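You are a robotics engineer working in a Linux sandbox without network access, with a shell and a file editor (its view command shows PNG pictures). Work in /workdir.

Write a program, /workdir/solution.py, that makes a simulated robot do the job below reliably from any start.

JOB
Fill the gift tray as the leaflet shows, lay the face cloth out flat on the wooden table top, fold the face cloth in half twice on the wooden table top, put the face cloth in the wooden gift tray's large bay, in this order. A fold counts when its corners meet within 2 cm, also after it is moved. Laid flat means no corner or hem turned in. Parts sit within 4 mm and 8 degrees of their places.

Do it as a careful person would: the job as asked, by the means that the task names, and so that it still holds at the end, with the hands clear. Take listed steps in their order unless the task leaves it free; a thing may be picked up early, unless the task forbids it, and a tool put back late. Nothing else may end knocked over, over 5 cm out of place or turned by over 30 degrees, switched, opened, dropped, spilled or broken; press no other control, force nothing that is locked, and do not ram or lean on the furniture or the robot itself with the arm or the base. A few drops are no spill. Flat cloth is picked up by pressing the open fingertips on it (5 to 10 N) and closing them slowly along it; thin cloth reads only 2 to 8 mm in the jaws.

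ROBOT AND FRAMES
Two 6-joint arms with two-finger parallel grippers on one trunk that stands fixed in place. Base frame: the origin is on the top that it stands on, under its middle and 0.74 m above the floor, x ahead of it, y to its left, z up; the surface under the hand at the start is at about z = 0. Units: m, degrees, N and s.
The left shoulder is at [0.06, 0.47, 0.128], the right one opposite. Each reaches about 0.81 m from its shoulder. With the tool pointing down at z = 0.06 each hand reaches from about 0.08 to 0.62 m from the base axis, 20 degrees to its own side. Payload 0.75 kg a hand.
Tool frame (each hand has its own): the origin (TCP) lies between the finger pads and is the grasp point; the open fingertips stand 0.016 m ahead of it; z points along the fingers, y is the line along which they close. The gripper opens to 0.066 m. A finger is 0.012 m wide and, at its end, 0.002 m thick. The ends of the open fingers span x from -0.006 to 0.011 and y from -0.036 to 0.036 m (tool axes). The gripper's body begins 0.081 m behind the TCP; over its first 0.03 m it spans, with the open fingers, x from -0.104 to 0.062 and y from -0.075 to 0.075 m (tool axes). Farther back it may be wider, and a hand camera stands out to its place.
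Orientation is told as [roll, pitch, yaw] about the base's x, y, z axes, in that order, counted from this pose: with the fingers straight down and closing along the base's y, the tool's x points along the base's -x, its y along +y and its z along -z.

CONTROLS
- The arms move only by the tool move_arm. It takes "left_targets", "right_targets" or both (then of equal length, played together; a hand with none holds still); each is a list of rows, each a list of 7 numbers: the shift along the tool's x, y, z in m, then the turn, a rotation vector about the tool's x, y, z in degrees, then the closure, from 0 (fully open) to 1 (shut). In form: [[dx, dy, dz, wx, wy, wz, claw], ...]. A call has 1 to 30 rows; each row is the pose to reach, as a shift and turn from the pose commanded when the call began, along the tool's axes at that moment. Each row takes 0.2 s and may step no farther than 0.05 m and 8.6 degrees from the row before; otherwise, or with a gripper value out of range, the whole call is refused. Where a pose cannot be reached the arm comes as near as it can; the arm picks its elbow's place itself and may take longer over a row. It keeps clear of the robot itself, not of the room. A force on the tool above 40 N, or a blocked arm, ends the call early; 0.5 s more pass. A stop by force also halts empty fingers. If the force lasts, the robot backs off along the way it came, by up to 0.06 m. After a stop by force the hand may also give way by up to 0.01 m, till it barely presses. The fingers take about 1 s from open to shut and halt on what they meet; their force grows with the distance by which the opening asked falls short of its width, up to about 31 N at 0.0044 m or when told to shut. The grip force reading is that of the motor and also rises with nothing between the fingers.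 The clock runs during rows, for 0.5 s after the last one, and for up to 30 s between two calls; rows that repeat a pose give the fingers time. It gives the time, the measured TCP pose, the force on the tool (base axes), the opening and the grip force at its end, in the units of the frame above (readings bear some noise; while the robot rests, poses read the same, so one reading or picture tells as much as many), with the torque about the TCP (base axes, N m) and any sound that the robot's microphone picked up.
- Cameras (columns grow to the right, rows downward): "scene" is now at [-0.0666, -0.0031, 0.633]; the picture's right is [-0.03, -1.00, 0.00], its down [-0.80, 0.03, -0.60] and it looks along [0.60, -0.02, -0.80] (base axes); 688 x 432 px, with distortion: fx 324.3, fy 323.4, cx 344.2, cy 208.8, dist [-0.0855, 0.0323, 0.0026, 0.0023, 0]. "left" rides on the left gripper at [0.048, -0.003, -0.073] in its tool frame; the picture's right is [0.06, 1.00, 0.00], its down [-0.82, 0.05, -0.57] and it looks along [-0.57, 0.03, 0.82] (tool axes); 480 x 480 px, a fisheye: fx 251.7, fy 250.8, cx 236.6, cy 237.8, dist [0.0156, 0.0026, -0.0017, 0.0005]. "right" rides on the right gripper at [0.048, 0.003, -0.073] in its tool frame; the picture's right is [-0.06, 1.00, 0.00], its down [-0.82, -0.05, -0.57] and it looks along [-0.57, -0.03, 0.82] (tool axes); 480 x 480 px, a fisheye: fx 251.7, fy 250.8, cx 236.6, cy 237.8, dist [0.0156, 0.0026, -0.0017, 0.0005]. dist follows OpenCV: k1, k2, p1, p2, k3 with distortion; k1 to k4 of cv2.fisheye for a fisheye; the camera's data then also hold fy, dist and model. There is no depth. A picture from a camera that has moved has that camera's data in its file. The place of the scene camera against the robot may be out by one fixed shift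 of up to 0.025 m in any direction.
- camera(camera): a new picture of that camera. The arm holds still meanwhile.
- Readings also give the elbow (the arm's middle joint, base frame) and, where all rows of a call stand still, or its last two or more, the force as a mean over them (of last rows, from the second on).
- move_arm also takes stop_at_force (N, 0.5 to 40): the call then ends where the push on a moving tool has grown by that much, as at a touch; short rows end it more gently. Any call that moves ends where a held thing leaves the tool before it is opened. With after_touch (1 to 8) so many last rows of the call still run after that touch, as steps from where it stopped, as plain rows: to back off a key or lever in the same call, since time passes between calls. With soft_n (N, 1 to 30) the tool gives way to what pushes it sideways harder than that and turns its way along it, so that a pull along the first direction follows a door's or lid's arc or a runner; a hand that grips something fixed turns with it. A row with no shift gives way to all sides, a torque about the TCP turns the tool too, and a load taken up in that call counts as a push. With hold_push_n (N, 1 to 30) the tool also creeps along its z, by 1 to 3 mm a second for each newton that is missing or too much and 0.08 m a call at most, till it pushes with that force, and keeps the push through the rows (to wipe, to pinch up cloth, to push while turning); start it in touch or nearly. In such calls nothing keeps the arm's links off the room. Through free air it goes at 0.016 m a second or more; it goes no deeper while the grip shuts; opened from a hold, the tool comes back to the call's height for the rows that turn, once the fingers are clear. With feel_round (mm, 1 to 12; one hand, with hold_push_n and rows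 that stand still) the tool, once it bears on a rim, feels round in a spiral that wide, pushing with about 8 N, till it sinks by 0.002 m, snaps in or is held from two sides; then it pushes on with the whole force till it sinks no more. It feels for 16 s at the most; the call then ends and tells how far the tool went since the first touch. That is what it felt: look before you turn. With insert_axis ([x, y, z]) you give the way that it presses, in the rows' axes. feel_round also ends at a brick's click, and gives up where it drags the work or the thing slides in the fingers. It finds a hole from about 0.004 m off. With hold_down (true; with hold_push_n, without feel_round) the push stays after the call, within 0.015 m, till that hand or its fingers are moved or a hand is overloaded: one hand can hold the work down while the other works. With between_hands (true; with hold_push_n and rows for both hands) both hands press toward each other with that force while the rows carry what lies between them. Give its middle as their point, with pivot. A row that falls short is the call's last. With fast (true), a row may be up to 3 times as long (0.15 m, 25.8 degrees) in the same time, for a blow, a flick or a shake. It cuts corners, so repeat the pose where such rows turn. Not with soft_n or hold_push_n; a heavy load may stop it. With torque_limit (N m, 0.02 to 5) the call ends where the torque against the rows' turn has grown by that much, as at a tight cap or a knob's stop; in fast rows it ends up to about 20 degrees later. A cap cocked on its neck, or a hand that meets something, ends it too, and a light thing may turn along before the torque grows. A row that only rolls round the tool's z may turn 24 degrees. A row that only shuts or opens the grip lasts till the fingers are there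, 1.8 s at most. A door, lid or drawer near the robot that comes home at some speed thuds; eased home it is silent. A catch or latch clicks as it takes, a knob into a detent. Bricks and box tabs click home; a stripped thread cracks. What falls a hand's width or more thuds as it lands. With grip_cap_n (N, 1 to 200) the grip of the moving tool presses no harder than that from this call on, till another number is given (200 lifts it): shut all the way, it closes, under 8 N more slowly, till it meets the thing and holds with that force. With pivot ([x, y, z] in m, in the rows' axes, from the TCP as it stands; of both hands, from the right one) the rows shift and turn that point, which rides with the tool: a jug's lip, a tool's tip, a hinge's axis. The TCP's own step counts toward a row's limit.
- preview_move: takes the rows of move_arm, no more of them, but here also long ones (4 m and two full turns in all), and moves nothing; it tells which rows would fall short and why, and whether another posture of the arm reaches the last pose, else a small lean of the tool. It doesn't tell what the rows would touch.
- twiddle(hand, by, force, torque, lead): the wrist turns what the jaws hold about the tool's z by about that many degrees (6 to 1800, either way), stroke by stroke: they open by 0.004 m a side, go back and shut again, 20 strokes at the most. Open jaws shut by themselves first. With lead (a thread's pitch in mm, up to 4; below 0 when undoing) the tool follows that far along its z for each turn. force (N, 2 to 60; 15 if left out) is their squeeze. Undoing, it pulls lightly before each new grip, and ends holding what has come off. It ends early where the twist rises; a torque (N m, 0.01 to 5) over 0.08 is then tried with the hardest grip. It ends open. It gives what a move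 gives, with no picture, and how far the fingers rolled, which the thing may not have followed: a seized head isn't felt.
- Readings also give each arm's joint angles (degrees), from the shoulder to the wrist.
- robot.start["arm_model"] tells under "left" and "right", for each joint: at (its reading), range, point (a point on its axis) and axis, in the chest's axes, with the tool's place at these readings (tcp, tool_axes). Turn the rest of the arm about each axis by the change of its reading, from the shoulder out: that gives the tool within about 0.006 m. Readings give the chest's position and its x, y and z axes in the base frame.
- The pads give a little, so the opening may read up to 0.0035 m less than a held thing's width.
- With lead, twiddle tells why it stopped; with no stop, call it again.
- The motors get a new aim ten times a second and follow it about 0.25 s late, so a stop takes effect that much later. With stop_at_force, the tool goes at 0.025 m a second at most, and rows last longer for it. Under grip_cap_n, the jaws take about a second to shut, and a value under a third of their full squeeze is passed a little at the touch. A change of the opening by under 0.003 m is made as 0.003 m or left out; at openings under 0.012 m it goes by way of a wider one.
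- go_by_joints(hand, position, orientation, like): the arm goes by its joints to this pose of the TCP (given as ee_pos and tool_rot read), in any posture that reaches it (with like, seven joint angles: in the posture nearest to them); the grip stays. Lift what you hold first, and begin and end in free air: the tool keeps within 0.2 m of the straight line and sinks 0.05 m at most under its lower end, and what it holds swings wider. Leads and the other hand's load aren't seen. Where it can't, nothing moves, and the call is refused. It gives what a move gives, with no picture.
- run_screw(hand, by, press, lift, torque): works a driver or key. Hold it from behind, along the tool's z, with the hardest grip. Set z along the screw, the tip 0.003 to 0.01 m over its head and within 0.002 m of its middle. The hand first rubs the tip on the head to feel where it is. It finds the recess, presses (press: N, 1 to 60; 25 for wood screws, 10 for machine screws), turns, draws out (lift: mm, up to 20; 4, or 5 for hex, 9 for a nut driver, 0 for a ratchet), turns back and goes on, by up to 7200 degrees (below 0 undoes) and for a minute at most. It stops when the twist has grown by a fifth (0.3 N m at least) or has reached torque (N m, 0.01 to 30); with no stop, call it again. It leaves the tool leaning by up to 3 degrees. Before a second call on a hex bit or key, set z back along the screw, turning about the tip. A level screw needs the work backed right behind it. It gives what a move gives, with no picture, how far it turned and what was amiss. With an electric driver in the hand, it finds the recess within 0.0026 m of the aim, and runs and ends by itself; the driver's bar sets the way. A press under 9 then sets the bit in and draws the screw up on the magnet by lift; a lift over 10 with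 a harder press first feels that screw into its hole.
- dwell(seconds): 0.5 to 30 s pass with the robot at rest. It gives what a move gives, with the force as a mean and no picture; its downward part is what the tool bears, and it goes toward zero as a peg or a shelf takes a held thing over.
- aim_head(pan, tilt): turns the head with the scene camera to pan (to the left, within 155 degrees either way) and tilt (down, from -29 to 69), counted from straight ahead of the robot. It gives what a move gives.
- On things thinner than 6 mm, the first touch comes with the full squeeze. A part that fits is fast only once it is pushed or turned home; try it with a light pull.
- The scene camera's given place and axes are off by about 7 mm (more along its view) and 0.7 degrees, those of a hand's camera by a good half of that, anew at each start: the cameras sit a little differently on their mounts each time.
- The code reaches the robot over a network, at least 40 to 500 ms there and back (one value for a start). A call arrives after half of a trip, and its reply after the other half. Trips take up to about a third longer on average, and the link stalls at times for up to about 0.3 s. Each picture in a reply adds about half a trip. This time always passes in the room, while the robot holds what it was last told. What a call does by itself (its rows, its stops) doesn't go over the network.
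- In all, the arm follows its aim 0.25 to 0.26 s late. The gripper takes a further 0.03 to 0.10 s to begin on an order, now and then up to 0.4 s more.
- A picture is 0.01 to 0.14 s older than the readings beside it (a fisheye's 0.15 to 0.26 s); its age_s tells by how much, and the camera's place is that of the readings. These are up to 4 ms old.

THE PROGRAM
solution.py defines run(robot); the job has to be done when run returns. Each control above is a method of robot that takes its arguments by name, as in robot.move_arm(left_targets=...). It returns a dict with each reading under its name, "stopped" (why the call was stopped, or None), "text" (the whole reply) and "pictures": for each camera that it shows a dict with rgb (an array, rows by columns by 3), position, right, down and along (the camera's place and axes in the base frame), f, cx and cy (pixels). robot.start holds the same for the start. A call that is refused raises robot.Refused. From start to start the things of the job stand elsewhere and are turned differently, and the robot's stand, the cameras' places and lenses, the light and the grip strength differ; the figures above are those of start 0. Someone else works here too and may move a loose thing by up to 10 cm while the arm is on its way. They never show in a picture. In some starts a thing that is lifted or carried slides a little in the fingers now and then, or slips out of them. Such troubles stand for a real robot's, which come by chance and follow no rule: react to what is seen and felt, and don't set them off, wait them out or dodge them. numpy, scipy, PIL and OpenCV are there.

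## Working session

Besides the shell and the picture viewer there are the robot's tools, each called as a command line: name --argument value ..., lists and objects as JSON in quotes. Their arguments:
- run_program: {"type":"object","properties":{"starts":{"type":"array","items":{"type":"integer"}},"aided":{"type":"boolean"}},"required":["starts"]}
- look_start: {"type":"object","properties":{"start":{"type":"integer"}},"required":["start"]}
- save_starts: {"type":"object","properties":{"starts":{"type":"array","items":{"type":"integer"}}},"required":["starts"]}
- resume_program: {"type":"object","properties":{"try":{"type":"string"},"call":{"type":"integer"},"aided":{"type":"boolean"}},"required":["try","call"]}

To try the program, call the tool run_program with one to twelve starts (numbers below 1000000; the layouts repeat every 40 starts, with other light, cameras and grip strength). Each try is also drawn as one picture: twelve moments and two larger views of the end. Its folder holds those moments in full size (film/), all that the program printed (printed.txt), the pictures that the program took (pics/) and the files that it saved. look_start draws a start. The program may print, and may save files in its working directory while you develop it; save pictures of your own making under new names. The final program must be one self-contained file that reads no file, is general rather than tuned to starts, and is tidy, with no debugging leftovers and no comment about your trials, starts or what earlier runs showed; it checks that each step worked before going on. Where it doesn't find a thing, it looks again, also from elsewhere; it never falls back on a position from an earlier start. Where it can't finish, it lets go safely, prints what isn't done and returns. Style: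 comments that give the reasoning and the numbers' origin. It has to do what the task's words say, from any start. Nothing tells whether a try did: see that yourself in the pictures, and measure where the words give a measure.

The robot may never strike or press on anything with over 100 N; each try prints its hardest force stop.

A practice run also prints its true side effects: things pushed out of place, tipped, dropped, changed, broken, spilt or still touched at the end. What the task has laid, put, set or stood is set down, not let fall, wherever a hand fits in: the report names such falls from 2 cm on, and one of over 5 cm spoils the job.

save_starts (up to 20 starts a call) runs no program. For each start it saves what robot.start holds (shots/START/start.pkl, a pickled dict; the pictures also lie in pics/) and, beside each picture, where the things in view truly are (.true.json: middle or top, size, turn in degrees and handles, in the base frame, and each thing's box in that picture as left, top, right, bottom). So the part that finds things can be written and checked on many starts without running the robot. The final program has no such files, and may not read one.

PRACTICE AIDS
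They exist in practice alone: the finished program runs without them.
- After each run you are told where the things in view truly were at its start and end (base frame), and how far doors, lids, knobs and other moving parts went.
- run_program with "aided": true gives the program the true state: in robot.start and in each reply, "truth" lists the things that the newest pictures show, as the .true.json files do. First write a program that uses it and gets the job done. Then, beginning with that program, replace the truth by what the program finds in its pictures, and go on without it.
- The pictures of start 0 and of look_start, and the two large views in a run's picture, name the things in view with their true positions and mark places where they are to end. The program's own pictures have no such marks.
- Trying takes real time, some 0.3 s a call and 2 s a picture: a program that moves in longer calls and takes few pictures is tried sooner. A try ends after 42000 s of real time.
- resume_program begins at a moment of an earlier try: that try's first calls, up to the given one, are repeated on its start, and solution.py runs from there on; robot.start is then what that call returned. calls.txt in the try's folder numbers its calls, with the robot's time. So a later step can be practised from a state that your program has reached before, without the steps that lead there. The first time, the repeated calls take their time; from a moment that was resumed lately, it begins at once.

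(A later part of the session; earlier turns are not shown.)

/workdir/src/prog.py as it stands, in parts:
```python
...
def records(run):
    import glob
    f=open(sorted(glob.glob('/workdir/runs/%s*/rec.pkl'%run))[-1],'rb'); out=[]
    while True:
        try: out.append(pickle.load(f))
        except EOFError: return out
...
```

```bash
cd /workdir && for s in 5 8; do echo == $s; grep -E "DROP|LOCATED|locate|plan turn|part (grasped|down)|TROUBLE|RESULT|GAVE" runs/069_start$s/log.txt | cut -c1-200 | head -60; done
```

```text
== 5
 76 107.7 RESULT soap dish [-1.5 0.2 0.7](0.1 0.8 -0.0)
 90 126.3 DROP soap
 90 126.3 RESULT soap None
 93 129.9 locate soap [382.8 370.3] ['[344.6 412.7]', '[413.0 328.4]', '[412.2 423.1]', '[412.3 517.7]']
102 150.6 LOCATED soap 0.68 4 [344.2 396.3 2.4] tilt 89 /12 err [-6.5 -22.7 -24.6]
112 177.7 LOCATED soap 0.75 4 [349.4 419.7 29.7] tilt 13 /12 err [-1.3 0.6 2.7]
136 213.2 RESULT soap [-0.8 0.4 0.8](0.4 0.2 -0.2)
151 233.3 DROP tin
151 233.3 RESULT tin None
154 236.9 locate tin [314.7 333.7] ['[352.3 369.1]']
163 256.6 LOCATED tin 0.01 4 [329.6 340.7 28.0] tilt 61 /0 err [17.9 6.6 -47.0]
173 282.8 LOCATED tin 0.00 4 [344.6 348.2 11.6] tilt 78 /0 err [32.9 14.1 -63.4]
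173 282.8 TROUBLE the tin was not found
176 290.5 locate tin [314.7 333.7] ['[352.3 369.1]']
185 310.2 LOCATED tin 0.01 4 [331.2 340.4 27.9] tilt 69 /0 err [19.5 6.4 -47.1]
195 336.9 LOCATED tin 0.00 4 [344.6 348.2 11.6] tilt 78 /0 err [32.9 14.1 -63.4]
195 336.9 TROUBLE the tin was not found
198 345.2 locate tin [314.7 333.7] ['[352.3 369.1]']
207 365.1 LOCATED tin 0.01 4 [335.0 341.7 31.4] tilt 84 /0 err [23.3 7.7 -43.6]
217 391.5 LOCATED tin 0.00 4 [344.6 348.2 11.6] tilt 78 /0 err [32.9 14.1 -63.4]
217 391.5 TROUBLE the tin was not found
220 399.4 locate tin [314.7 333.7] ['[352.3 369.1]']
229 419.1 LOCATED tin 0.00 4 [321.2 348.0 11.1] tilt 33 /0 err [9.6 13.9 -63.9]
239 445.2 LOCATED tin 0.00 4 [344.6 348.2 11.6] tilt 78 /0 err [32.9 14.1 -63.4]
239 445.2 TROUBLE the tin was not found
242 453.8 locate tin [314.7 333.7] ['[352.3 369.1]']
251 473.7 LOCATED tin 0.00 4 [321.2 348.0 11.1] tilt 33 /0 err [9.6 13.9 -63.9]
261 500.1 LOCATED tin 0.00 4 [344.6 348.2 11.6] tilt 78 /0 err [32.9 14.1 -63.4]
261 500.1 TROUBLE the tin was not found
264 508.0 locate tin [314.7 333.7] ['[351.9 368.9]']
273 527.7 LOCATED tin 0.00 4 [320.8 347.8 11.1] tilt 33 /0 err [9.2 13.8 -63.9]
283 553.8 LOCATED tin 0.00 4 [344.6 348.2 11.6] tilt 78 /0 err [32.9 14.1 -63.4]
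283 553.8 TROUBLE the tin was not found
286 562.1 locate tin [314.7 333.7] ['[352.3 369.1]']
295 581.9 LOCATED tin 0.00 4 [321.2 348.0 11.1] tilt 33 /0 err [9.6 13.9 -63.9]
305 608.4 LOCATED tin 0.00 4 [344.6 348.2 11.6] tilt 78 /0 err [32.9 14.1 -63.4]
305 608.4 TROUBLE the tin was not found
308 616.5 locate tin [314.7 333.7] ['[352.3 369.1]']
317 636.3 LOCATED tin 0.00 4 [329.7 341.3 27.9] tilt 63 /0 err [18.1 7.2 -47.1]
327 662.5 LOCATED tin 0.00 4 [344.6 348.2 11.6] tilt 78 /0 err [32.9 14.1 -63.4]
327 662.5 TROUBLE the tin was not found
330 670.9 locate tin [314.7 333.7] ['[352.3 369.1]']
339 690.8 LOCATED tin 0.01 4 [328.5 340.4 27.6] tilt 62 /0 err [16.9 6.4 -47.4]
349 716.9 LOCATED tin 0.00 4 [344.6 348.2 11.6] tilt 78 /0 err [32.9 14.1 -63.4]
349 716.9 TROUBLE the tin was not found
352 725.0 locate tin [314.7 333.7] ['[352.3 369.1]']
361 744.7 LOCATED tin 0.01 4 [328.6 340.7 28.1] tilt 61 /0 err [17.0 6.6 -46.9]
371 770.8 LOCATED tin 0.00 4 [344.6 348.2 11.6] tilt 78 /0 err [32.9 14.1 -63.4]
371 770.8 TROUBLE the tin was not found
374 779.0 locate tin [314.7 333.7] ['[352.3 369.1]']
383 798.7 LOCATED tin 0.00 4 [321.2 348.0 11.1] tilt 33 /0 err [9.5 13.9 -63.9]
393 824.8 LOCATED tin 0.00 4 [344.6 348.2 11.6] tilt 78 /0 err [32.9 14.1 -63.4]
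393 824.8 TROUBLE the tin was not found
396 833.3 locate tin [314.7 333.7] ['[351.9 368.9]']
405 853.0 LOCATED tin 0.00 4 [320.8 347.8 11.1] tilt 33 /0 err [9.2 13.8 -63.9]
415 879.2 LOCATED tin 0.00 4 [344.6 348.2 11.6] tilt 78 /0 err [32.9 14.1 -63.4]
415 879.2 TROUBLE the tin was not found
415 879.2 GAVE UP not in its place: the tin
== 8
 80 121.7 RESULT soap dish [-0.6 -0.2 1.1](-0.2 -1.6 0.2)
 91 138.6 DROP soap
 91 138.6 RESULT soap None
 94 142.5 locate soap [422.4 336.4] ['[436.1 327.4]', '[423.8 456.1]']
103 164.0 LOCATED soap 0.75 4 [438.2 338.1 43.8] tilt 41 /41 err [-0.1 -1.7 2.8]
103 164.0 plan turn soap cost 0.17+0.19 tilt 41 tool tilt 3 w 0.043 end lean 40 [0.26 0.03]
111 183.7    part grasped middle in tool [0.9 1.0 -4.2] tilt 40 [0.008, 0.074]
120 201.4    part down middle in tool [2.5 1.2 -6.1] tilt 1 [0.0, 0.027]
128 217.4 locate soap [261.5 27.8] ['[249.0 26.2]', '[420.8 297.1]', '[423.1 461.9]', '[422.9 400.9]', '[422.0 347.0]']
137 240.6 LOCATED soap 0.82 4 [259.7 29.2 15.3] tilt 3 /0 err [-2.5 1.3 2.3]
145 255.2 RESULT soap None
148 261.6 locate soap [260.6 28.9] ['[173.8 56.1]', '[421.2 294.4]', '[422.9 400.9]', '[422.0 347.0]']
158 285.5 LOCATED soap 0.86 4 [182.0 60.4 15.4] tilt 3 /0 err [-2.2 2.6 2.4]
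201 347.7 RESULT soap [0.3 -1.1 0.3](-0.6 0.3 0.0)
215 368.3 DROP tin
215 368.3 RESULT tin None
218 372.2 locate tin [301.6 278.4] ['[246.2 271.0]']
227 393.9 LOCATED tin 0.76 4 [240.2 266.9 32.0] tilt 178 /180 err [-2.8 0.7 -1.0]
227 393.9 plan turn tin cost 1.31+2.46 tilt 178 tool tilt 40 w 0.046 end lean 49 [0.26 0.03]
238 426.9 locate tin [239.3 275.3] ['[246.6 270.6]']
247 448.3 LOCATED tin 0.75 4 [241.2 266.7 31.8] tilt 178 /180 err [-2.8 0.7 -1.2]
247 448.3 plan turn tin cost 1.30+0.48 tilt 178 tool tilt 50 w 0.046 end lean -40 [0.26 0.03]
257 481.6 locate tin [242.2 267.7] ['[249.7 269.8]']
266 503.2 LOCATED tin 0.75 4 [244.6 266.6 31.3] tilt 179 /180 err [-0.8 0.2 -1.7]
266 503.2 plan turn tin cost 1.28+1.73 tilt 179 tool tilt 50 w 0.046 end lean -41 [0.26 0.03]
277 536.8 locate tin [241.6 264.2] ['[250.7 270.1]']
286 558.3 LOCATED tin 0.75 4 [245.4 267.1 31.2] tilt 178 /180 err [-2.2 0.3 -1.8]
286 558.3 plan turn tin cost 1.29+0.50 tilt 178 tool tilt 50 w 0.046 end lean -39 [0.26 0.03]
298 593.5 locate tin [242.3 264.5] ['[250.7 270.1]']
307 615.0 LOCATED tin 0.75 4 [245.9 267.1 31.3] tilt 179 /180 err [-1.7 0.4 -1.7]
307 615.0 plan turn tin cost 1.28+1.44 tilt 179 tool tilt 50 w 0.046 end lean -41 [0.26 0.03]
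317 647.9 locate tin [243.7 263.9] ['[252.3 270.1]']
326 669.5 LOCATED tin 0.76 4 [246.6 267.0 31.2] tilt 179 /180 err [-1.8 0.1 -1.8]
326 669.5 plan turn tin cost 1.28+0.72 tilt 179 tool tilt 40 w 0.046 end lean 49 [0.26 0.03]
340 706.9 locate tin [246.3 274.3] ['[254.9 270.8]']
349 728.4 LOCATED tin 0.75 4 [250.0 267.1 30.6] tilt 179 /180 err [-0.9 0.5 -2.4]
349 728.4 plan turn tin cost 1.29+1.84 tilt 179 tool tilt 50 w 0.046 end lean -40 [0.26 0.03]
361 763.8 locate tin [244.3 263.7] ['[256.1 271.2]']
370 785.1 LOCATED tin 0.76 4 [249.6 267.0 31.6] tilt 179 /180 err [-1.8 0.3 -1.4]
370 785.1 plan turn tin cost 1.29+0.49 tilt 179 tool tilt 50 w 0.046 end lean -41 [0.26 0.03]
381 819.4 locate tin [248.3 266.4] ['[256.6 271.0]']
390 840.8 LOCATED tin 0.76 4 [251.1 266.7 31.0] tilt 178 /180 err [-1.8 -0.0 -2.0]
390 840.8 plan turn tin cost 1.28+1.52 tilt 178 tool tilt 40 w 0.046 end lean 48 [0.26 0.03]
404 877.5 locate tin [249.5 273.0] ['[257.9 270.7]']
413 898.9 LOCATED tin 0.77 4 [252.3 267.6 30.5] tilt 175 /180 err [-2.8 1.6 -2.5]
413 898.9 plan turn tin cost 2.18+0.58 tilt 175 tool tilt 20 w 0.046 end lean -17 [0.26 0.03]
420 925.0 GAVE UP not in its place: the tin
```

```bash
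cd /workdir && awk '$1>=226 && $1<=280' runs/069_start8/log.txt | cut -c1-200 | grep -v "print \|find \|wall \|seek" | head -70
```

```text
227 393.9 LOCATED tin 0.76 4 [240.2 266.9 32.0] tilt 178 /180 err [-2.8 0.7 -1.0]
227 393.9 plan turn tin cost 1.31+2.46 tilt 178 tool tilt 40 w 0.046 end lean 49 [0.26 0.03]
228 404.2    l 30 aim [240.7 258.8 115.0] err [0.6 0.0 -1.7](0.3 0.0 -0.0) w 0.0618 
229 406.0    l 5 aim [240.7 258.8 80.2] err [-0.3 -0.3 -1.2](0.1 0.1 -0.1) w 0.0618 
230 408.7    l 9 aim [240.7 258.8 36.9] err [-0.2 -0.5 -0.7](0.1 -0.2 0.2) w 0.0617 
233 417.6    l 5 aim [240.3 258.9 85.4] err [-0.1 0.4 -2.9](0.1 0.3 -0.2) w 0.0566 
234 420.9    l 12 aim [239.2 271.9 115.0] err [-0.8 0.1 1.7](0.4 -0.0 -0.1) w 0.0566 
235 421.9    l 1 aim [239.2 271.9 115.0] err [0.2 0.4 -1.0](-0.1 -0.2 -0.0) w 0.0566 
236 425.8    l 15 aim [310.0 600.0 240.0] err [-1.5 -0.7 -1.2](-0.4 -0.2 -0.0) w 0.0566 
237 426.9    l rejoin aim [310.0 600.0 240.0] err [0.4 1.2 -0.1](-0.2 0.1 0.4) w 0.0566 
238 426.9 locate tin [239.3 275.3] ['[246.6 270.6]']
239 434.0    l 27 aim [301.8 294.2 115.0] err [2.9 -0.0 -0.5](0.1 0.1 0.3) w 0.0656 
242 440.5    l 19 aim [205.6 314.4 115.0] err [1.0 -1.2 2.3](-0.3 -0.2 -0.1) w 0.0656 
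245 447.0    l 19 aim [219.5 217.1 115.0] err [-1.1 -0.2 -2.7](0.5 0.2 0.3) w 0.0656 
247 448.3 LOCATED tin 0.75 4 [241.2 266.7 31.8] tilt 178 /180 err [-2.8 0.7 -1.2]
247 448.3 plan turn tin cost 1.30+0.48 tilt 178 tool tilt 50 w 0.046 end lean -40 [0.26 0.03]
248 459.3    l 30 aim [241.6 271.7 115.0] err [-0.6 -0.7 0.4](-0.1 -0.3 0.0) w 0.0616 
249 461.3    l 6 aim [241.6 271.7 82.1] err [0.4 -0.4 -1.1](0.1 0.0 0.1) w 0.0616 
250 464.0    l 9 aim [241.6 271.7 39.9] err [2.4 1.1 -0.6](0.4 0.0 0.5) w 0.0616 
253 473.0    l 4 aim [242.4 272.9 87.7] err [0.4 0.7 -0.7](-0.3 -0.2 -0.1) w 0.0574 
254 476.5    l 13 aim [242.1 263.3 115.0] err [0.0 1.4 -0.2](0.2 0.0 0.4) w 0.0574 
255 480.6    l 16 aim [310.0 600.0 240.0] err [-0.5 -1.2 -0.8](-0.1 0.0 0.4) w 0.0574 
256 481.6    l rejoin aim [310.0 600.0 240.0] err [0.8 1.0 0.0](0.0 0.2 0.4) w 0.0574 
257 481.6 locate tin [242.2 267.7] ['[249.7 269.8]']
258 488.8    l 27 aim [304.8 293.6 115.0] err [0.6 -0.5 -0.0](-0.3 0.1 0.8) w 0.0660 
261 495.4    l 19 aim [208.4 313.3 115.0] err [1.3 -1.6 2.7](-0.4 -0.4 -0.8) w 0.0660 
264 501.9    l 19 aim [222.9 216.1 115.0] err [-0.1 0.0 -1.7](0.3 0.2 0.4) w 0.0660 
266 503.2 LOCATED tin 0.75 4 [244.6 266.6 31.3] tilt 179 /180 err [-0.8 0.2 -1.7]
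266 503.2 plan turn tin cost 1.28+1.73 tilt 179 tool tilt 50 w 0.046 end lean -41 [0.26 0.03]
267 513.8    l 30 aim [244.8 271.5 115.0] err [-0.9 -0.5 0.3](0.2 0.0 0.1) w 0.0620 
268 515.8    l 6 aim [244.8 271.5 81.2] err [0.4 0.3 -0.3](0.3 0.6 0.3) w 0.0620 
269 518.5    l 9 aim [244.8 271.5 39.4] err [1.2 0.3 -0.2](0.1 0.1 0.4) w 0.0620 
272 527.2    l 4 aim [244.4 271.5 86.7] err [-1.6 -0.7 -0.8](0.2 -0.5 -0.4) w 0.0572 
273 530.7    l 13 aim [242.4 260.6 115.0] err [-2.1 1.6 -1.9](0.6 0.7 0.1) w 0.0572 
274 531.7    l 1 aim [242.4 260.6 115.0] err [-0.8 0.5 0.1](0.3 0.3 0.0) w 0.0572 
275 535.8    l 16 aim [310.0 600.0 240.0] err [-0.5 -0.2 -0.4](0.1 0.3 -0.6) w 0.0572 
276 536.8    l rejoin aim [310.0 600.0 240.0] err [0.6 0.6 -0.6](-0.3 0.2 0.4) w 0.0572 
277 536.8 locate tin [241.6 264.2] ['[250.7 270.1]']
278 543.9    l 27 aim [305.6 294.1 115.0] err [1.2 -0.2 -1.4](0.2 0.1 0.3) w 0.0660 
```

```bash
cd /workdir && cat src/h_cloth.py
```

```text
from g_outline import *
# ----------------------------------------------------------------------------
# The cloth: spread, folded toward the robot, folded from right to left, laid in the bay.
# ----------------------------------------------------------------------------
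LOOSE, FLAT, HALVED, QUARTERED, STOWED, FINISHED = range(6)
WORK_Y = -0.06              # middle line of the spread cloth: both hands reach all that they must from there
STAGE = vec(0.26, 0.04)     # where a corner is dragged to, within reach of both hands
PINCH_PUSH, PINCH_FORCE = 7, 14     # the full squeeze would leave lasting tucks; under 12 N the jaws stall
HEM_FORCE, HEM_OPENING = 10, 0.04
CORNER_OPENING = 0.048       # a narrower span of this stiff cloth doesn't buckle
HOVER = 0.07                # the fingertips' height for a look from the hand
# Round the second fold the outer layer's way is longer by pi times the layers' spacing, some 22 mm.
# Shifting the first fold's upper layer by half of that shares it out between the two ends.
STAGGER = 0.009
OVER = 0.036
LANDING = ((0.15, 0.155), (0.14, 0.12), (0.078, 0.09), (0.031, 0.05), (0.008, 0.026), (0, 0.018))


def facing(yaw):
    """Tool axes for hands that face each other on one hem.  They lean apart, or their bodies would touch."""
    return down(yaw, 12, yaw)


def holds_cloth(arm):
    return 0.002 < arm.width < 0.025        # one pinched layer reads 4 to 6 mm, two read 8 to 13


class Folder:
    def __init__(self, body, filler):
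        self.body, self.filler = body, filler
        self.left, self.right = body.arms
        self.sides = {self.left: 1, self.right: -1}
        self.stage, self.sweeps = LOOSE, 0

    # ---- seeing ----

    def overview(self, layers=1):
        park(self.body, *self.body.arms)
        view = self.body.look()
        outline = Outline(view, 0, layers * LAYER)
        note_cloth('over', view, outline)  #dbg
        return outline

    def close_up(self, arm, around, layers=1, floor=0.0, reach=0.11):
        view = self.body.look(arm)
        outline = Outline(view, floor, floor + layers * LAYER, around, reach)
        note_cloth(arm.side, view, outline)  #dbg
        return outline

    def corner_from(self, arm, xy, layers=1, floor=0.0):
        """The corner near xy as the hand itself sees it: its own errors then drop out of its moves."""
        corner = self.close_up(arm, xy, layers, floor).corner_near(xy)
        if corner is None:
            raise Trouble("the face cloth's corner is not where it was")
        log('corner', arm.side, mm(corner.xy), 'from guess', mm(corner.xy - xy), '%.0f %.1f' % (corner.angle, 1000 * corner.rough))  #dbg
        return corner

    # ---- gripping ----

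    def hover(self, spots, opening):
        """Brings the fingertips over their spots, {arm: (xy, tool axes)}."""
        self.body.move({arm: [(tips_at(xy, z, R), opening) for z in (0.10, HOVER)] for arm, (xy, R) in spots.items()})

    def press(self, spots, height, push):
        """Presses the fingertips on their spots, where the cloth is that high.  Gives where they came down."""
        def lower(*heights, **options):
            self.body.move({arm: [(tips_at(xy, z, R), None) for z in heights] for arm, (xy, R) in spots.items()},
                           **options)

        lower(0.05, height + 0.014)
        self.body.settle(list(spots), 0.002, 4)
        lower(height - 0.002, step=0.006, touching=True)
        self.body.grip(spots, None, 5, hold_push_n=push)
        for arm, (xy, _) in spots.items(): log('landed', arm.side, mm(tips_of(arm.pose) - at(xy, 0)), STATE['reply'][arm.side + '_force'])  #dbg
        return {arm: tips_of(arm.pose)[:2] for arm in spots}

    def pinch(self, arms, push=PINCH_PUSH, force=PINCH_FORCE):
        """Shuts the pressed fingers slowly and lifts what they have got off the table."""
        if self.body.grip(arms, 0, 5, hold_push_n=push, grip_cap_n=force):
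            self.body.grip(arms, 0, hold_push_n=push)       # the buckling cloth can pass for a slip
        for arm in arms: log('pinched', arm.side, 'w %.4f' % arm.width, mm(tips_of(arm.pose)), STATE['reply'][arm.side + '_finger_force'])  #dbg
        self.body.lift(arms, 0.012)

    def carry(self, paths, step=0.025, touching=False):
        """Moves the hands that hold the cloth through their poses, {arm: [pose, ...]}."""
        goals = {arm: [(T, None) for T in path] for arm, path in paths.items()}
        if not all(map(holds_cloth, paths)) or self.body.move(goals, step, touching=touching):
            raise Trouble('the face cloth was not held')

    def take_hem(self, ends, across):
        """Both hands pinch the hem between two corners, {arm: xy}; the cloth lies toward `across` of it.

        The outer finger comes down just beside the hem.  The inner one doesn't slip on the cloth, so its
        spot is what the jaws hold.  Gives that spot from each corner: along the hem to the left, and across.
        """
        def axes():
            along = unit(ends[self.left] - ends[self.right])
            return np.array([along, left_of(along) * np.sign(left_of(along) @ across)])

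        def spots():
            return {arm: (ends[arm] + (-0.022 * side, 0.014) @ axes(), facing(heading(-side * axes()[0])))
                    for arm, side in self.sides.items()}

        self.hover(spots(), HEM_OPENING)
        ends = {arm: self.corner_from(arm, xy).xy for arm, xy in ends.items()}
        landed = self.press(spots(), LAYER, PINCH_PUSH)
        held = {arm: axes() @ (landed[arm] - ends[arm]) + (0, arm.width / 2) for arm in ends}
        self.pinch(list(ends), force=HEM_FORCE)
        return held

    # ---- spreading ----

    def set_down(self, ends, opening, shift=(0, 0)):
        """Lays what is pinched on the table, {arm: xy}, and undoes the pinch in touch, which irons
        its crease out.  The hands may shift meanwhile, so that a hem's inner finger stays at rest."""
        poses = {arm: tips_at(xy, 0.003, arm.aim[:3, :3]) for arm, xy in ends.items()}
        self.carry({arm: [T] for arm, T in poses.items()}, 0.008, touching=True)
        self.body.move({arm: [(pose(at(shift, 0)) @ T, opening)] for arm, T in poses.items()}, rows=6, touching=True)
        self.body.lift(ends, 0.04)

    def drag(self, corner):
        """Draws the cloth by a corner to where both hands reach it.  The pinch goes across the
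        diagonal, since that also throws small flaps open."""
        arm, yaw = self.right, heading(corner.inward)
        self.hover({arm: (corner.inside(0.038), down(yaw))}, CORNER_OPENING)
        corner = self.corner_from(arm, corner.xy)
        start = self.press({arm: (corner.inside(0.038), down(yaw))}, LAYER, PINCH_PUSH)[arm]
        self.pinch([arm])
        self.carry({arm: [tips_at(xy, z, down(yaw)) for xy, z in ((start, 0.03), (STAGE, 0.03), (STAGE, 0.016))]})
        self.set_down({arm: STAGE}, CORNER_OPENING)

    def spread(self, first, second):
        """Lifts the cloth by the hem between two corners till it hangs, and lays it down toward the robot."""
        held = self.take_hem({self.left: first.xy, self.right: second.xy}, first.inward + second.inward)
        half = (SIDE + held[self.left][0] - held[self.right][0]) / 2 - 0.003

        def both(*way):     # x, z and lean of the fingertips; the lean lets the arms reach high enough
            return {arm: [tips_at((x, WORK_Y + side * half), z,
                                  down(-90 * side, lean, -45 * side) if lean else facing(-90 * side))
                          for x, z, lean in way] for arm, side in self.sides.items()}

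        self.carry(both((0.27, 0.06, 0), (0.40, 0.315, 40), (0.49, 0.315, 45)))
        self.carry(both((0.48, 0.275, 45), (0.40, 0.24, 40)))
        self.carry(both((0.255, 0.07, 20), (0.185, 0.016, 0)))
        self.set_down({arm: (0.175, WORK_Y + side * half) for arm, side in self.sides.items()},
                      HEM_OPENING, (-HEM_OPENING / 2, 0))

    def free_edges(self, outline):
        """Pairs of corners that have one whole edge of the cloth between them, counter-clockwise."""
        return [(a, b) for a in outline.corners for b in outline.corners
                if 0.8 < np.linalg.norm(b.xy - a.xy) / SIDE < 1.08
                and min(a.edges[0] @ unit(b.xy - a.xy), b.edges[1] @ unit(a.xy - b.xy)) > 0.9
                and outline.deviation(a.xy, b.xy) < 0.03]

    def can_take(self, arm, corner):
        return all(arm.reaches(tips_at(corner.inside(0.035), z, down(heading(corner.inward)))) for z in (0, 0.10))

    def flatten(self):
        """One step toward a flat cloth.  True if it lies flat already."""
        outline = self.overview()
        edges = sorted(self.free_edges(outline), key=lambda e: -unit(e[1].xy - e[0].xy) @ (0, -1))
        log('flatten', len(outline.corners), len(edges), '%.4f' % outline.area, mm([np.linalg.norm(a.xy - b.xy) for a, b in edges]))  #dbg
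        lengths = [np.linalg.norm(a.xy - b.xy) for a, b in edges]
        if len(edges) == 4 and min(lengths) > 0.93 * max(lengths):     # a tucked corner shortens an edge by more
            return True
        edges = [(a, b) for a, b in edges if (b.xy - a.xy)[1] < -0.1
                 and self.can_take(self.left, a) and self.can_take(self.right, b)]
        corners = [c for c in outline.corners if self.can_take(self.right, c) and c.inward @ (STAGE - c.xy) < 0.08]
        if edges:
            self.spread(*edges[0])
        elif corners:
            self.drag(min(corners, key=lambda c: c.inward @ (STAGE - c.xy)))
        return False

    def bring(self, corners, goal, ahead, layers):
        """Slides the cloth under the pressed fingertips, till its middle is at the goal and it faces ahead."""
        middle, skew = corners.mean(0), heading(corners[0] + corners[3] - corners[1] - corners[2]) - 90
        arm = self.right if self.right.reaches(tips_at(middle, 0.10, down(0))) else self.left
        self.hover({arm: (middle, down(skew))}, FULL_OPENING)
        self.press({arm: (middle, down(skew))}, layers * LAYER, 4)
        self.body.go(arm, tips_at(goal, tips_of(arm.aim)[2], down(heading(ahead))), step=0.015, touching=True)
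        self.body.lift([arm], 0.05)

    # ---- folding ----

    def swing(self, starts, ends, stations):
        """Carries the held edge over an arc; stations are (share of the way, the fingertips' height)."""
        self.carry({arm: [tips_at(starts[arm] + u * (ends[arm] - starts[arm]), z, arm.aim[:3, :3]) for u, z in stations]
                    for arm in starts})

    def unroll(self, arms, onward, opening):
        """Opens the jaws on a finished fold.  The inner finger keeps its place, lest it drag the layers."""
        self.body.move({arm: [(pose(at(onward * (opening - arm.width) / 2, 0)) @ arm.aim, opening)] for arm in arms},
                       rows=6, touching=True)
        if len(arms) == 1 and variant() % 2:  #dbg
            log('NOTE presweep'); self.body.go(arms[0], *[pose(at(onward * d, z)) @ arms[0].aim for d, z in ((0, 0.012), (0.025, 0.014))], step=0.01)  #dbg
        self.body.move({arm: [(pose(UP * 0.06) @ arm.aim, None)] for arm in arms}, 0.02)

    def fold_first(self, corners):
        """Both hands bring the far edge onto the near one."""
        near, far = ({self.left: corners[i], self.right: corners[j]} for i, j in ((0, 1), (3, 2)))
        back = unit(corners[0] - corners[3])
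        held = self.take_hem(far, back)

        def ends():
            along = unit(near[self.left] - near[self.right])
            return {arm: near[arm] + (held[arm][0] + STAGGER) * along - (held[arm][1] - 0.0025 * side) * left_of(along)
                    for arm, side in self.sides.items()}

        starts = {arm: tips_of(arm.aim)[:2] for arm in far}
        self.swing(starts, ends(), ((0.05, 0.03), (0.25, 0.08), (0.5, 0.095), (0.7, 0.08)))
        near = {arm: self.corner_from(arm, xy).xy for arm, xy in near.items()}      # the lifting may have drawn them along
        self.swing(starts, ends(), ((1, 0.028), (1, 0.012)))
        self.body.settle(self.body.arms, 0.0015, 3)
        for arm in near: log('fold1 held', mm(held[arm]), 'end err', mm(tips_of(arm.pose) - at(ends()[arm], 0.012)))  #dbg
        self.body.look(self.left); self.body.look(self.right); self.body.look(); rel('laid1')  #dbg
        self.unroll(self.body.arms, back, 0.046)

    def fold_second(self, corners):
        """The right hand brings the middle of the right end, both layers, onto the left end."""
        arm, opening, middle = self.right, 0.048, 0.072
        along = unit(corners[0] - corners[1])
        ahead = -left_of(along)

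        def end_seen(corner, outward):
            """The point of an end that lies `middle` ahead of its open corner."""
            outline = self.close_up(arm, corner + middle * ahead, 2, reach=0.13)
            inner = corner + 0.022 * (ahead - outward)
            inner += (middle - outline.extent(inner, -ahead, 0.012)) * ahead - 0.015 * outward
            log('  end', mm(inner + outline.extent(inner, outward, 0.015) * outward))  #dbg
            return inner + outline.extent(inner, outward, 0.015) * outward

        R = down(heading(ahead))
        self.hover({arm: (corners[1] + middle * ahead + 0.022 * along, R)}, opening)
        right_end = end_seen(corners[1], -along)
        landed = self.press({arm: (right_end + 0.022 * along, R)}, 2 * LAYER, PINCH_PUSH)[arm]
        held = landed - right_end + (arm.width / 2 + 0.012) * along - 0.003 * ahead
        held -= 2 * (held @ along) * along      # mirrored by the fold
        self.pinch([arm])
        left_corner = corners[0] - 0.01 * along      # the pinch draws the cloth along
        self.swing({arm: landed}, {arm: left_corner + middle * ahead + held}, ((0.05, 0.03), (0.25, 0.08), (0.55, 0.09)))
        end = end_seen(left_corner, along) + held
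        self.swing({arm: landed}, {arm: end}, ((0.75, 0.072), (1, 0.038), (1, 0.02)))
        self.body.settle([arm], 0.0015, 3)
        log('fold2 held', mm(held), 'end', mm(end), 'end err', mm(tips_of(arm.pose) - at(end, 0.02)))  #dbg
        self.body.look(arm); self.body.look(); rel('laid2')  #dbg
        self.unroll([arm], along, FULL_OPENING)

    def needs_sweep(self, outline, corners):
        return self.sweeps < 3 and outline.is_rolled(corners)       # what three sweeps don't shift is a shadow

    def sweep(self, corners, floor=0.0):
        """Strokes a rolled-back hem to the left with the shut fingers, just above the flat layers."""
        along = unit(corners[0] - corners[1])
        ahead = -left_of(along)
        way = [tips_at(corners[0] + 0.04 * ahead - short * along, floor + z, down(heading(ahead)))
               for short, z in ((0.11, 0.09), (0.11, 0.033), (0.005, 0.033), (0.005, 0.09))]
        self.body.go(self.left, *way[:2], opening=0.004, step=0.03)
        self.body.settle([self.left], 0.002, 3)
        self.body.go(self.left, *way[2:], step=0.012, touching=True)
        self.sweeps += 1

    # ---- into the tray ----

    def bay(self):
        """The middle of the large bay, and the way across it that leads ahead."""
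        tray = self.filler.tray
        return apply(tray, at(LARGE_BAY, 0))[:2], tray[:2, 1] * np.sign(tray[0, 1])

    def stow(self, corners):
        """The left hand pinches the far edge, where the layers hang together, and lays the stack in the bay."""
        arm, aside = self.left, 0.022

        def way(xy, ahead, *stations):
            """Poses by how far back of xy and how high the fingertips are.  The hand is rolled, so that
            the outer finger is on the table when the inner one is on the stack."""
            return [tips_at(xy - back * ahead, z, down(heading(ahead) - 90, 14, heading(-ahead))) for back, z in stations]

        ahead = unit(corners[2] + corners[3] - corners[0] - corners[1])
        middle = corners.mean(0) + aside * left_of(ahead)
        self.hover({arm: (middle + 0.05 * ahead, down(heading(ahead) - 90))}, FULL_OPENING)
        start = middle + (self.close_up(arm, middle + 0.075 * ahead, 4).extent(middle, ahead, 0.04) - 0.026) * ahead
        self.press({arm: (start, way(start, ahead, (0, 0))[0][:3, :3])}, 0.009, PINCH_PUSH)
        self.pinch([arm])
        self.carry({arm: way(start, ahead, (0.01, 0.05), (0.06, 0.11), (0.10, 0.20))})
        for _ in range(2):      # the second look shows whether the tray has been moved meanwhile
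            self.filler.seek_tray(self.body.look())
            bay, onward = self.bay()
            end = bay + OVER * onward + aside * left_of(onward)
            self.carry({arm: way(end, onward, (LANDING[0][0], 0.20))})
        rel('hang')  #dbg
        self.carry({arm: way(end, onward, *LANDING)}, 0.016, touching=True)
        log('  bay', mm(bay), 'tips', mm(tips_of(arm.pose)), 'w %.4f' % arm.width)  #dbg
        self.body.go(arm, *way(end, onward, (-0.008, 0.02)), opening=FULL_OPENING, rows=6, touching=True)
        self.body.go(arm, pose(UP * 0.06) @ arm.aim, step=0.012)

    def in_bay(self, points, margin):
        """Which of the points lie within the large bay, widened by the margin."""
        local = apply(np.linalg.inv(levelled(self.filler.tray)), np.insert(points, 2, 0, -1))[..., :2]
        return (np.abs(local - LARGE_BAY) < vec(*BAY_SIZE) / 2 + margin).all(-1)

    def tidy(self):
        """One step toward a cloth that lies smooth and wholly inside the bay.  True if it does already."""
        outline = Outline(self.filler.inspect(), FLOOR + 3 * LAYER, FLOOR + 4 * LAYER)
        note_cloth('bay', outline.view, outline); rel('stowed'); checkpoint('stowed', self.body, self)  #dbg
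        corners = outline.rectangle(SIDE / 2, SIDE / 2, 0.035)
        if corners is None:
            raise Trouble('the face cloth has come unfolded in the tray')
        if self.needs_sweep(outline, corners):
            log('NOTE sweep in bay')  #dbg
            self.sweep(corners, FLOOR)
        elif not self.in_bay(outline.points, 0.004).all():
            log('NOTE bring in bay')  #dbg
            self.bring(corners, *self.bay(), 5)
        else:
            return True
        return False

    # ---- the whole ----

    def advance(self):
        """Looks at the cloth and takes the next step that it needs.  True once it needs none."""
        # Each step, with the cloth's size and layers before it and where its middle should be.
        steps = {FLAT: (self.fold_first, (SIDE, SIDE), 1, (0.295, WORK_Y)),
                 HALVED: (self.fold_second, (SIDE / 2, SIDE), 2, (0.23, WORK_Y)),
                 QUARTERED: (self.stow, (SIDE / 2, SIDE / 2), 4, (0.235, 0.0))}
        if self.stage not in steps:
            self.stage += self.flatten() if self.stage == LOOSE else self.tidy()
            return self.stage == FINISHED
        step, size, layers, place = steps[self.stage]
        outline = self.overview(layers)
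        corners = outline.rectangle(*size, 0.025)
        rel('step%d' % (self.stage - 1)); checkpoint('step%d' % (self.stage - 1), self.body, self, corners)  #dbg
        if self.stage == QUARTERED and self.in_bay(outline.middle, 0):
            self.stage = STOWED
        elif corners is None:
            self.stage = LOOSE
        elif self.stage == QUARTERED and self.needs_sweep(outline, corners):
            log('NOTE sweep')  #dbg
            self.sweep(corners)
        elif np.linalg.norm(corners.mean(0) - place) > 0.03 or abs(heading(corners[0] - corners[1]) - 90) > 10:
            log('NOTE bring', mm(corners.mean(0) - place))  #dbg
            self.bring(corners, place, toward(0), layers)
        else:
            step(corners)
            self.stage += 1
        return False

    def fold_and_stow(self):
        if not self.body.persist(self.advance, 24):     # without any trouble it takes seven steps
            raise Trouble('the face cloth is not ' + ('laid out flat', 'folded', 'folded twice', 'in the bay',
                                                     'lying neatly in the bay')[self.stage])
```

```bash
cd /workdir && ls runs/069_start8 | head -30; sed -n 229,235p runs/069_start8/calls.txt | cut -c1-300; cat src/dbgtools.py
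```

```text
calls.txt
cp_drop215.pkl
cp_drop91.pkl
film
film.png
k008_mount.jpg
k025_mount.jpg
k035_cal0.jpg
k035_cal1.jpg
k035_cal2.jpg
k035_cal3.jpg
k035_cal4.jpg
k035_cal5.jpg
k035_cal6.jpg
k035_cal7.jpg
k035_cal8.jpg
k041_soapdish.jpg
k050_soapdish.jpg
k055_soapdish.jpg
k059_soapdish.jpg
k064_soapdish.jpg
k072_soapdish.jpg
k076_soapdish.jpg
k080_soapdish.jpg
k083_soap.jpg
k087_soap.jpg
k103_loc.jpg
k137_loc.jpg
k140_soap.jpg
k145_soap.jpg
229 406.0 s move_arm
230 408.7 s move_arm
231 414.5 s move_arm
232 415.8 s move_arm
233 417.6 s move_arm
234 420.9 s move_arm
235 421.9 s move_arm
"""Development only: logging and overlays."""
import time, pickle
_f=None; _t0=time.time(); KEPT=[]; STATE={'calls':0,'time':0,'truth':{}}
def log(*a):
    global _f
    if _f is None: _f=open('log.txt','w')
    print('%3d %5.1f'%(STATE['calls'],STATE['time']),*a,file=_f,flush=True)
def mm(v): return '['+' '.join('%.1f'%(1000*x) for x in v)+']'
def mmdeg(d): return mm(d[:3])+'('+' '.join('%.1f'%x for x in d[3:])+')'
def keep(view,scene,tag,fitted=(0,),marks=()):
    im=np.clip(view.rgb,0,255).astype(np.uint8)[:,:,::-1].copy(); k=2
    im=cv2.resize(im,None,fx=k,fy=k,interpolation=cv2.INTER_CUBIC)
    pt=lambda a:tuple(int(round(((q+.5)*k-.5)*16)) for q in a)
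    for w in (fitted if scene else ()):
        P,n,f,wt=find_edges(view,[scene[w]]+scene[:w]+scene[w+1:],2); u=view.project(apply(scene[w][1],P))
        for a,b in zip(u,f):
            g=np.linalg.norm(a-b); cv2.circle(im,pt(a),20,(0,0,255) if np.isnan(g) else (0,255,0) if g<1 else (0,255,255),-1,cv2.LINE_AA,4)
    for i,P in enumerate(marks):
        for a in view.project(np.atleast_2d(P)): cv2.circle(im,pt(a),36,[(0,255,0),(0,0,255),(255,255,0),(0,255,255)][i%4],-1,cv2.LINE_AA,4)
    if view.fisheye: im=cv2.rotate(im,cv2.ROTATE_180)
    KEPT.append(tag); cv2.imwrite('k%03d_%s.jpg'%(STATE['calls'],tag.replace(' ','')),im,[1,88])
class Spy:
    def __init__(s,robot):
        s._r=robot; s.start=robot.start; s.Refused=robot.Refused; s._see(robot.start)
        s._f=None if isinstance(robot,Replay) else open('rec.pkl','wb'); s._rec('start',{},robot.start)
    def _rec(s,n,k,r):
        if s._f: pickle.dump((n,k,dict(r)),s._f); s._f.flush()
    def _see(s,r):
        STATE['time']=r.get('time',STATE['time']); STATE['reply']=r
        for t in r.get('truth') or []: STATE['truth'][t['name']]=t
    def __getattr__(s,n):
        f=getattr(s._r,n)
        def g(**k):
            r=f(**k); STATE['calls']+=1; s._see(r); s._rec(n,k,r); return r
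        return g
def checkpoint(name,*objs):
    body=objs[0]; r=body.robot; body.robot=None; pickle.dump((STATE['calls'],objs),open('cp_%s.pkl'%name,'wb')); body.robot=r; log('CHECKPOINT',name)
def restore(robot,path):
    n,objs=pickle.load(open('/workdir/runs/'+path,'rb')); objs[0].robot=Spy(robot); STATE['calls']=n; return objs
def truth(name):
    return STATE['truth'].get(name)
def records(run):
    import glob
    f=open(sorted(glob.glob('/workdir/runs/%s*/rec.pkl'%run))[-1],'rb'); out=[]
    while True:
        try: out.append(pickle.load(f))
        except EOFError: return out
class Replay:
    Refused=KeyError
    def __init__(s,run,skip=0): s.r=records(run); s.i=skip; s.start=s.r[skip][2]
    def __getattr__(s,n):
        def g(**k):
            s.i+=1; m,_,r=s.r[s.i]; assert m==n,(s.i,m,n); return r
        return g
def keep_outline(view,o,tag,z=0.003,marks=()):
    """the picture rectified to the table, seen from above (x up, y left)"""
    m=o.middle; n=260; k=0.001
    g=np.stack(np.meshgrid(np.arange(-n,n),np.arange(-n,n)),-1); P=np.dstack([m[0]-g[...,1]*k,m[1]-g[...,0]*k,np.full(g.shape[:2],z)])
    im=np.clip(view.sample(view.project(P)),0,255).astype(np.uint8)[:,:,::-1].copy()
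    pt=lambda p:(int(round(n-(p[1]-m[1])/k)),int(round(n-(p[0]-m[0])/k)))
    for p,c in zip(o.points[::2],o.clear[::2]): cv2.circle(im,pt(p),0,(0,255,0) if c else (0,0,255),-1)
    for c in o.corners: cv2.line(im,pt(c.xy),pt(c.inside(.02)),(0,255,255),1); cv2.putText(im,'%.0f/%.1f'%(c.angle,c.rough*1000),pt(c.inside(.03)),0,.4,(255,255,255),1)
    for i,p in enumerate(marks): cv2.circle(im,pt(p),2,[(0,255,0),(0,0,255),(255,255,0),(0,255,255)][i%4],-1)
    cv2.imwrite('k%03d_%s.jpg'%(STATE['calls'],tag.replace(' ','')),im,[1,90])
def true_corners():
    t=truth('face cloth'); return None if t is None else np.array(t['own_corners'])
def note_cloth(tag,view,o):
    C=true_corners(); keep_outline(view,o,tag,marks=[] if C is None else C)
    if C is not None:
        near=[(int(np.linalg.norm(C[:,:2]-c.xy,axis=1).argmin()),c) for c in o.corners]
        log('  see',tag,'area %.4f'%o.area,' '.join('c%d%s'%(i,mm(c.xy-C[i,:2])) for i,c in near),'| true',(C*1000).round().astype(int).tolist(),truth('face cloth').get('lies_open'))
def note_head(body,tag):
    v=body.look()
    try: note_cloth(tag,v,Outline(v))
    except Trouble: pass
def rel(tag):
    C=true_corners()
    if C is None: return
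    D=max(np.linalg.norm(a[:2]-b[:2]) for a in C for b in C); t=truth('face cloth')
    log('REL',tag,((C-C[3])*1000).round().astype(int)[:3].tolist(),mm(C[3]),'max %.0f'%(D*1000),'top',t['top_z'],t.get('lies_open'))
def variant():
    import os
    return int(os.getcwd().split('start')[-1].split('/')[0]) if 'start' in os.getcwd() else 0
def final_parts():
    t=truth('wooden gift tray')
    if t is None: return
    T=flat_pose(t['centre'],0,t['yaw']); o=''
    for n,s in (('slatted soap dish',OBLONG_POCKET),('blossom bath soap',OBLONG_POCKET),('hand balm tin',ROUND_POCKET)):
        p=truth(n); d=apply(np.linalg.inv(T),np.array(p['centre']))-at(s,0); o+=' %s %s y%.0f t%.0f'%(n.split()[-1],mm(d).replace('.0',''),wrap(p['yaw']-t['yaw'],180),p['tilt'])
    log('PARTS',o)
NAMES={'soap dish':'slatted soap dish','soap':'blossom bath soap','tin':'hand balm tin'}
def frame_off(f):
    t=truth('wooden gift tray'); return at(f.tray[:2,3]-t['centre'][:2],0)
def note_located(f,part,views,T,agreement):
    t=truth(NAMES[part.name]); c=apply(T,UP*part.height/2); ims=[]
    log('LOCATED',part.name,'%.2f'%agreement,len(views),mm(c),'tilt %.0f'%tilt_of(T),'' if t is None else '/%d err %s'%(t['tilt'],mm(c-t['centre']-frame_off(f))))
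    for v in views:
        cc=v.project(c); h=0.07*v.focal[0]/np.linalg.norm(c-v.T[:3,3]); sg=-1 if v.fisheye else 1
        im=np.clip(v.sample(cc+sg*np.stack(np.meshgrid(*[np.linspace(-h,h,200)]*2),-1)),0,255).astype(np.uint8)[:,:,::-1].copy()
        P=apply(T,part.skin.points+part.skin.middle); vis=np.sum((part.skin.normals@T[:3,:3].T)*(P-v.T[:3,3]),1)<0
        for p,top in zip(v.project(P[vis]),part.skin.normals[vis,2]>0.9):
            q=((p-cc)*sg/h+1)*99.5; cv2.circle(im,(int(round(q[0])),int(round(q[1]))),0,[(255,0,0),(0,255,255)][int(top)],-1)
        ims.append(im)
    cv2.imwrite('k%03d_loc.jpg'%STATE['calls'],np.hstack(ims),[1,92])
def note_part(f,part,tag):
    if truth('wooden gift tray') is None: return
    f.body.look(); t=truth(NAMES[part.name])
    log('   part',tag,'middle in tool',mm(apply(np.linalg.inv(f.arm.pose),t['centre']+frame_off(f))-FINGERTIP),'tilt',t['tilt'],t.get('foot_top_z'))
```

```bash
cd /workdir && cat > tmp/w.py <<'E'
import sys; sys.path.insert(0,'src')
from prog import *
R=records('069_start8')
for i in list(range(229,234))+[250,251,252,269,270,271]:
    n,k,r=R[i]; print(i,n,r.get('left_grip_width'),r.get('left_finger_force'),r.get('left_force'),r.get('stopped'))
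for i in (226,246):
    print([ (t['name'],t['centre'],t.get('tilt'),t.get('yaw')) for t in R[i][2].get('truth',[])])
E
python3 tmp/w.py; python3 -c "
import cv2,numpy as np
ims=[cv2.imread('/workdir/runs/069_start8/k%s_loc.jpg'%k) for k in (227,247)]+[cv2.imread('/workdir/runs/069_start5/k163_loc.jpg')]
cv2.imwrite('/workdir/tmp/m.png',np.vstack(ims))"
```

```text
229 move_arm 0.0618 0.0 [0.7, -0.9, 3.9] None
230 move_arm 0.0617 0.1 [0.4, -1.6, 5.3] None
231 move_arm 0.0526 11.7 [-1.4, 1.2, 6.6] None
232 move_arm 0.0566 0.0 [-0.4, 0.2, 5.6] None
233 move_arm 0.0566 0.1 [0.2, -0.4, -4.8] None
250 move_arm 0.0616 0.1 [0.3, -1.1, 3.2] None
251 move_arm 0.0524 12.3 [-0.2, -0.1, 2.5] None
252 move_arm 0.0574 0.1 [0.7, 1.2, -1.4] None
269 move_arm 0.062 0.1 [1.9, 2.2, 3.0] None
270 move_arm 0.0522 11.7 [3.7, -0.5, -1.8] None
271 move_arm 0.0572 0.1 [2.1, -0.1, 0.1] NoneTraceback (most recent call last):
  File "/workdir/tmp/w.py", line 7, in <module>
    print([ (t['name'],t['centre'],t.get('tilt'),t.get('yaw')) for t in R[i][2].get('truth',[])])
                       ~^^^^^^^^^^
KeyError: 'centre'
```

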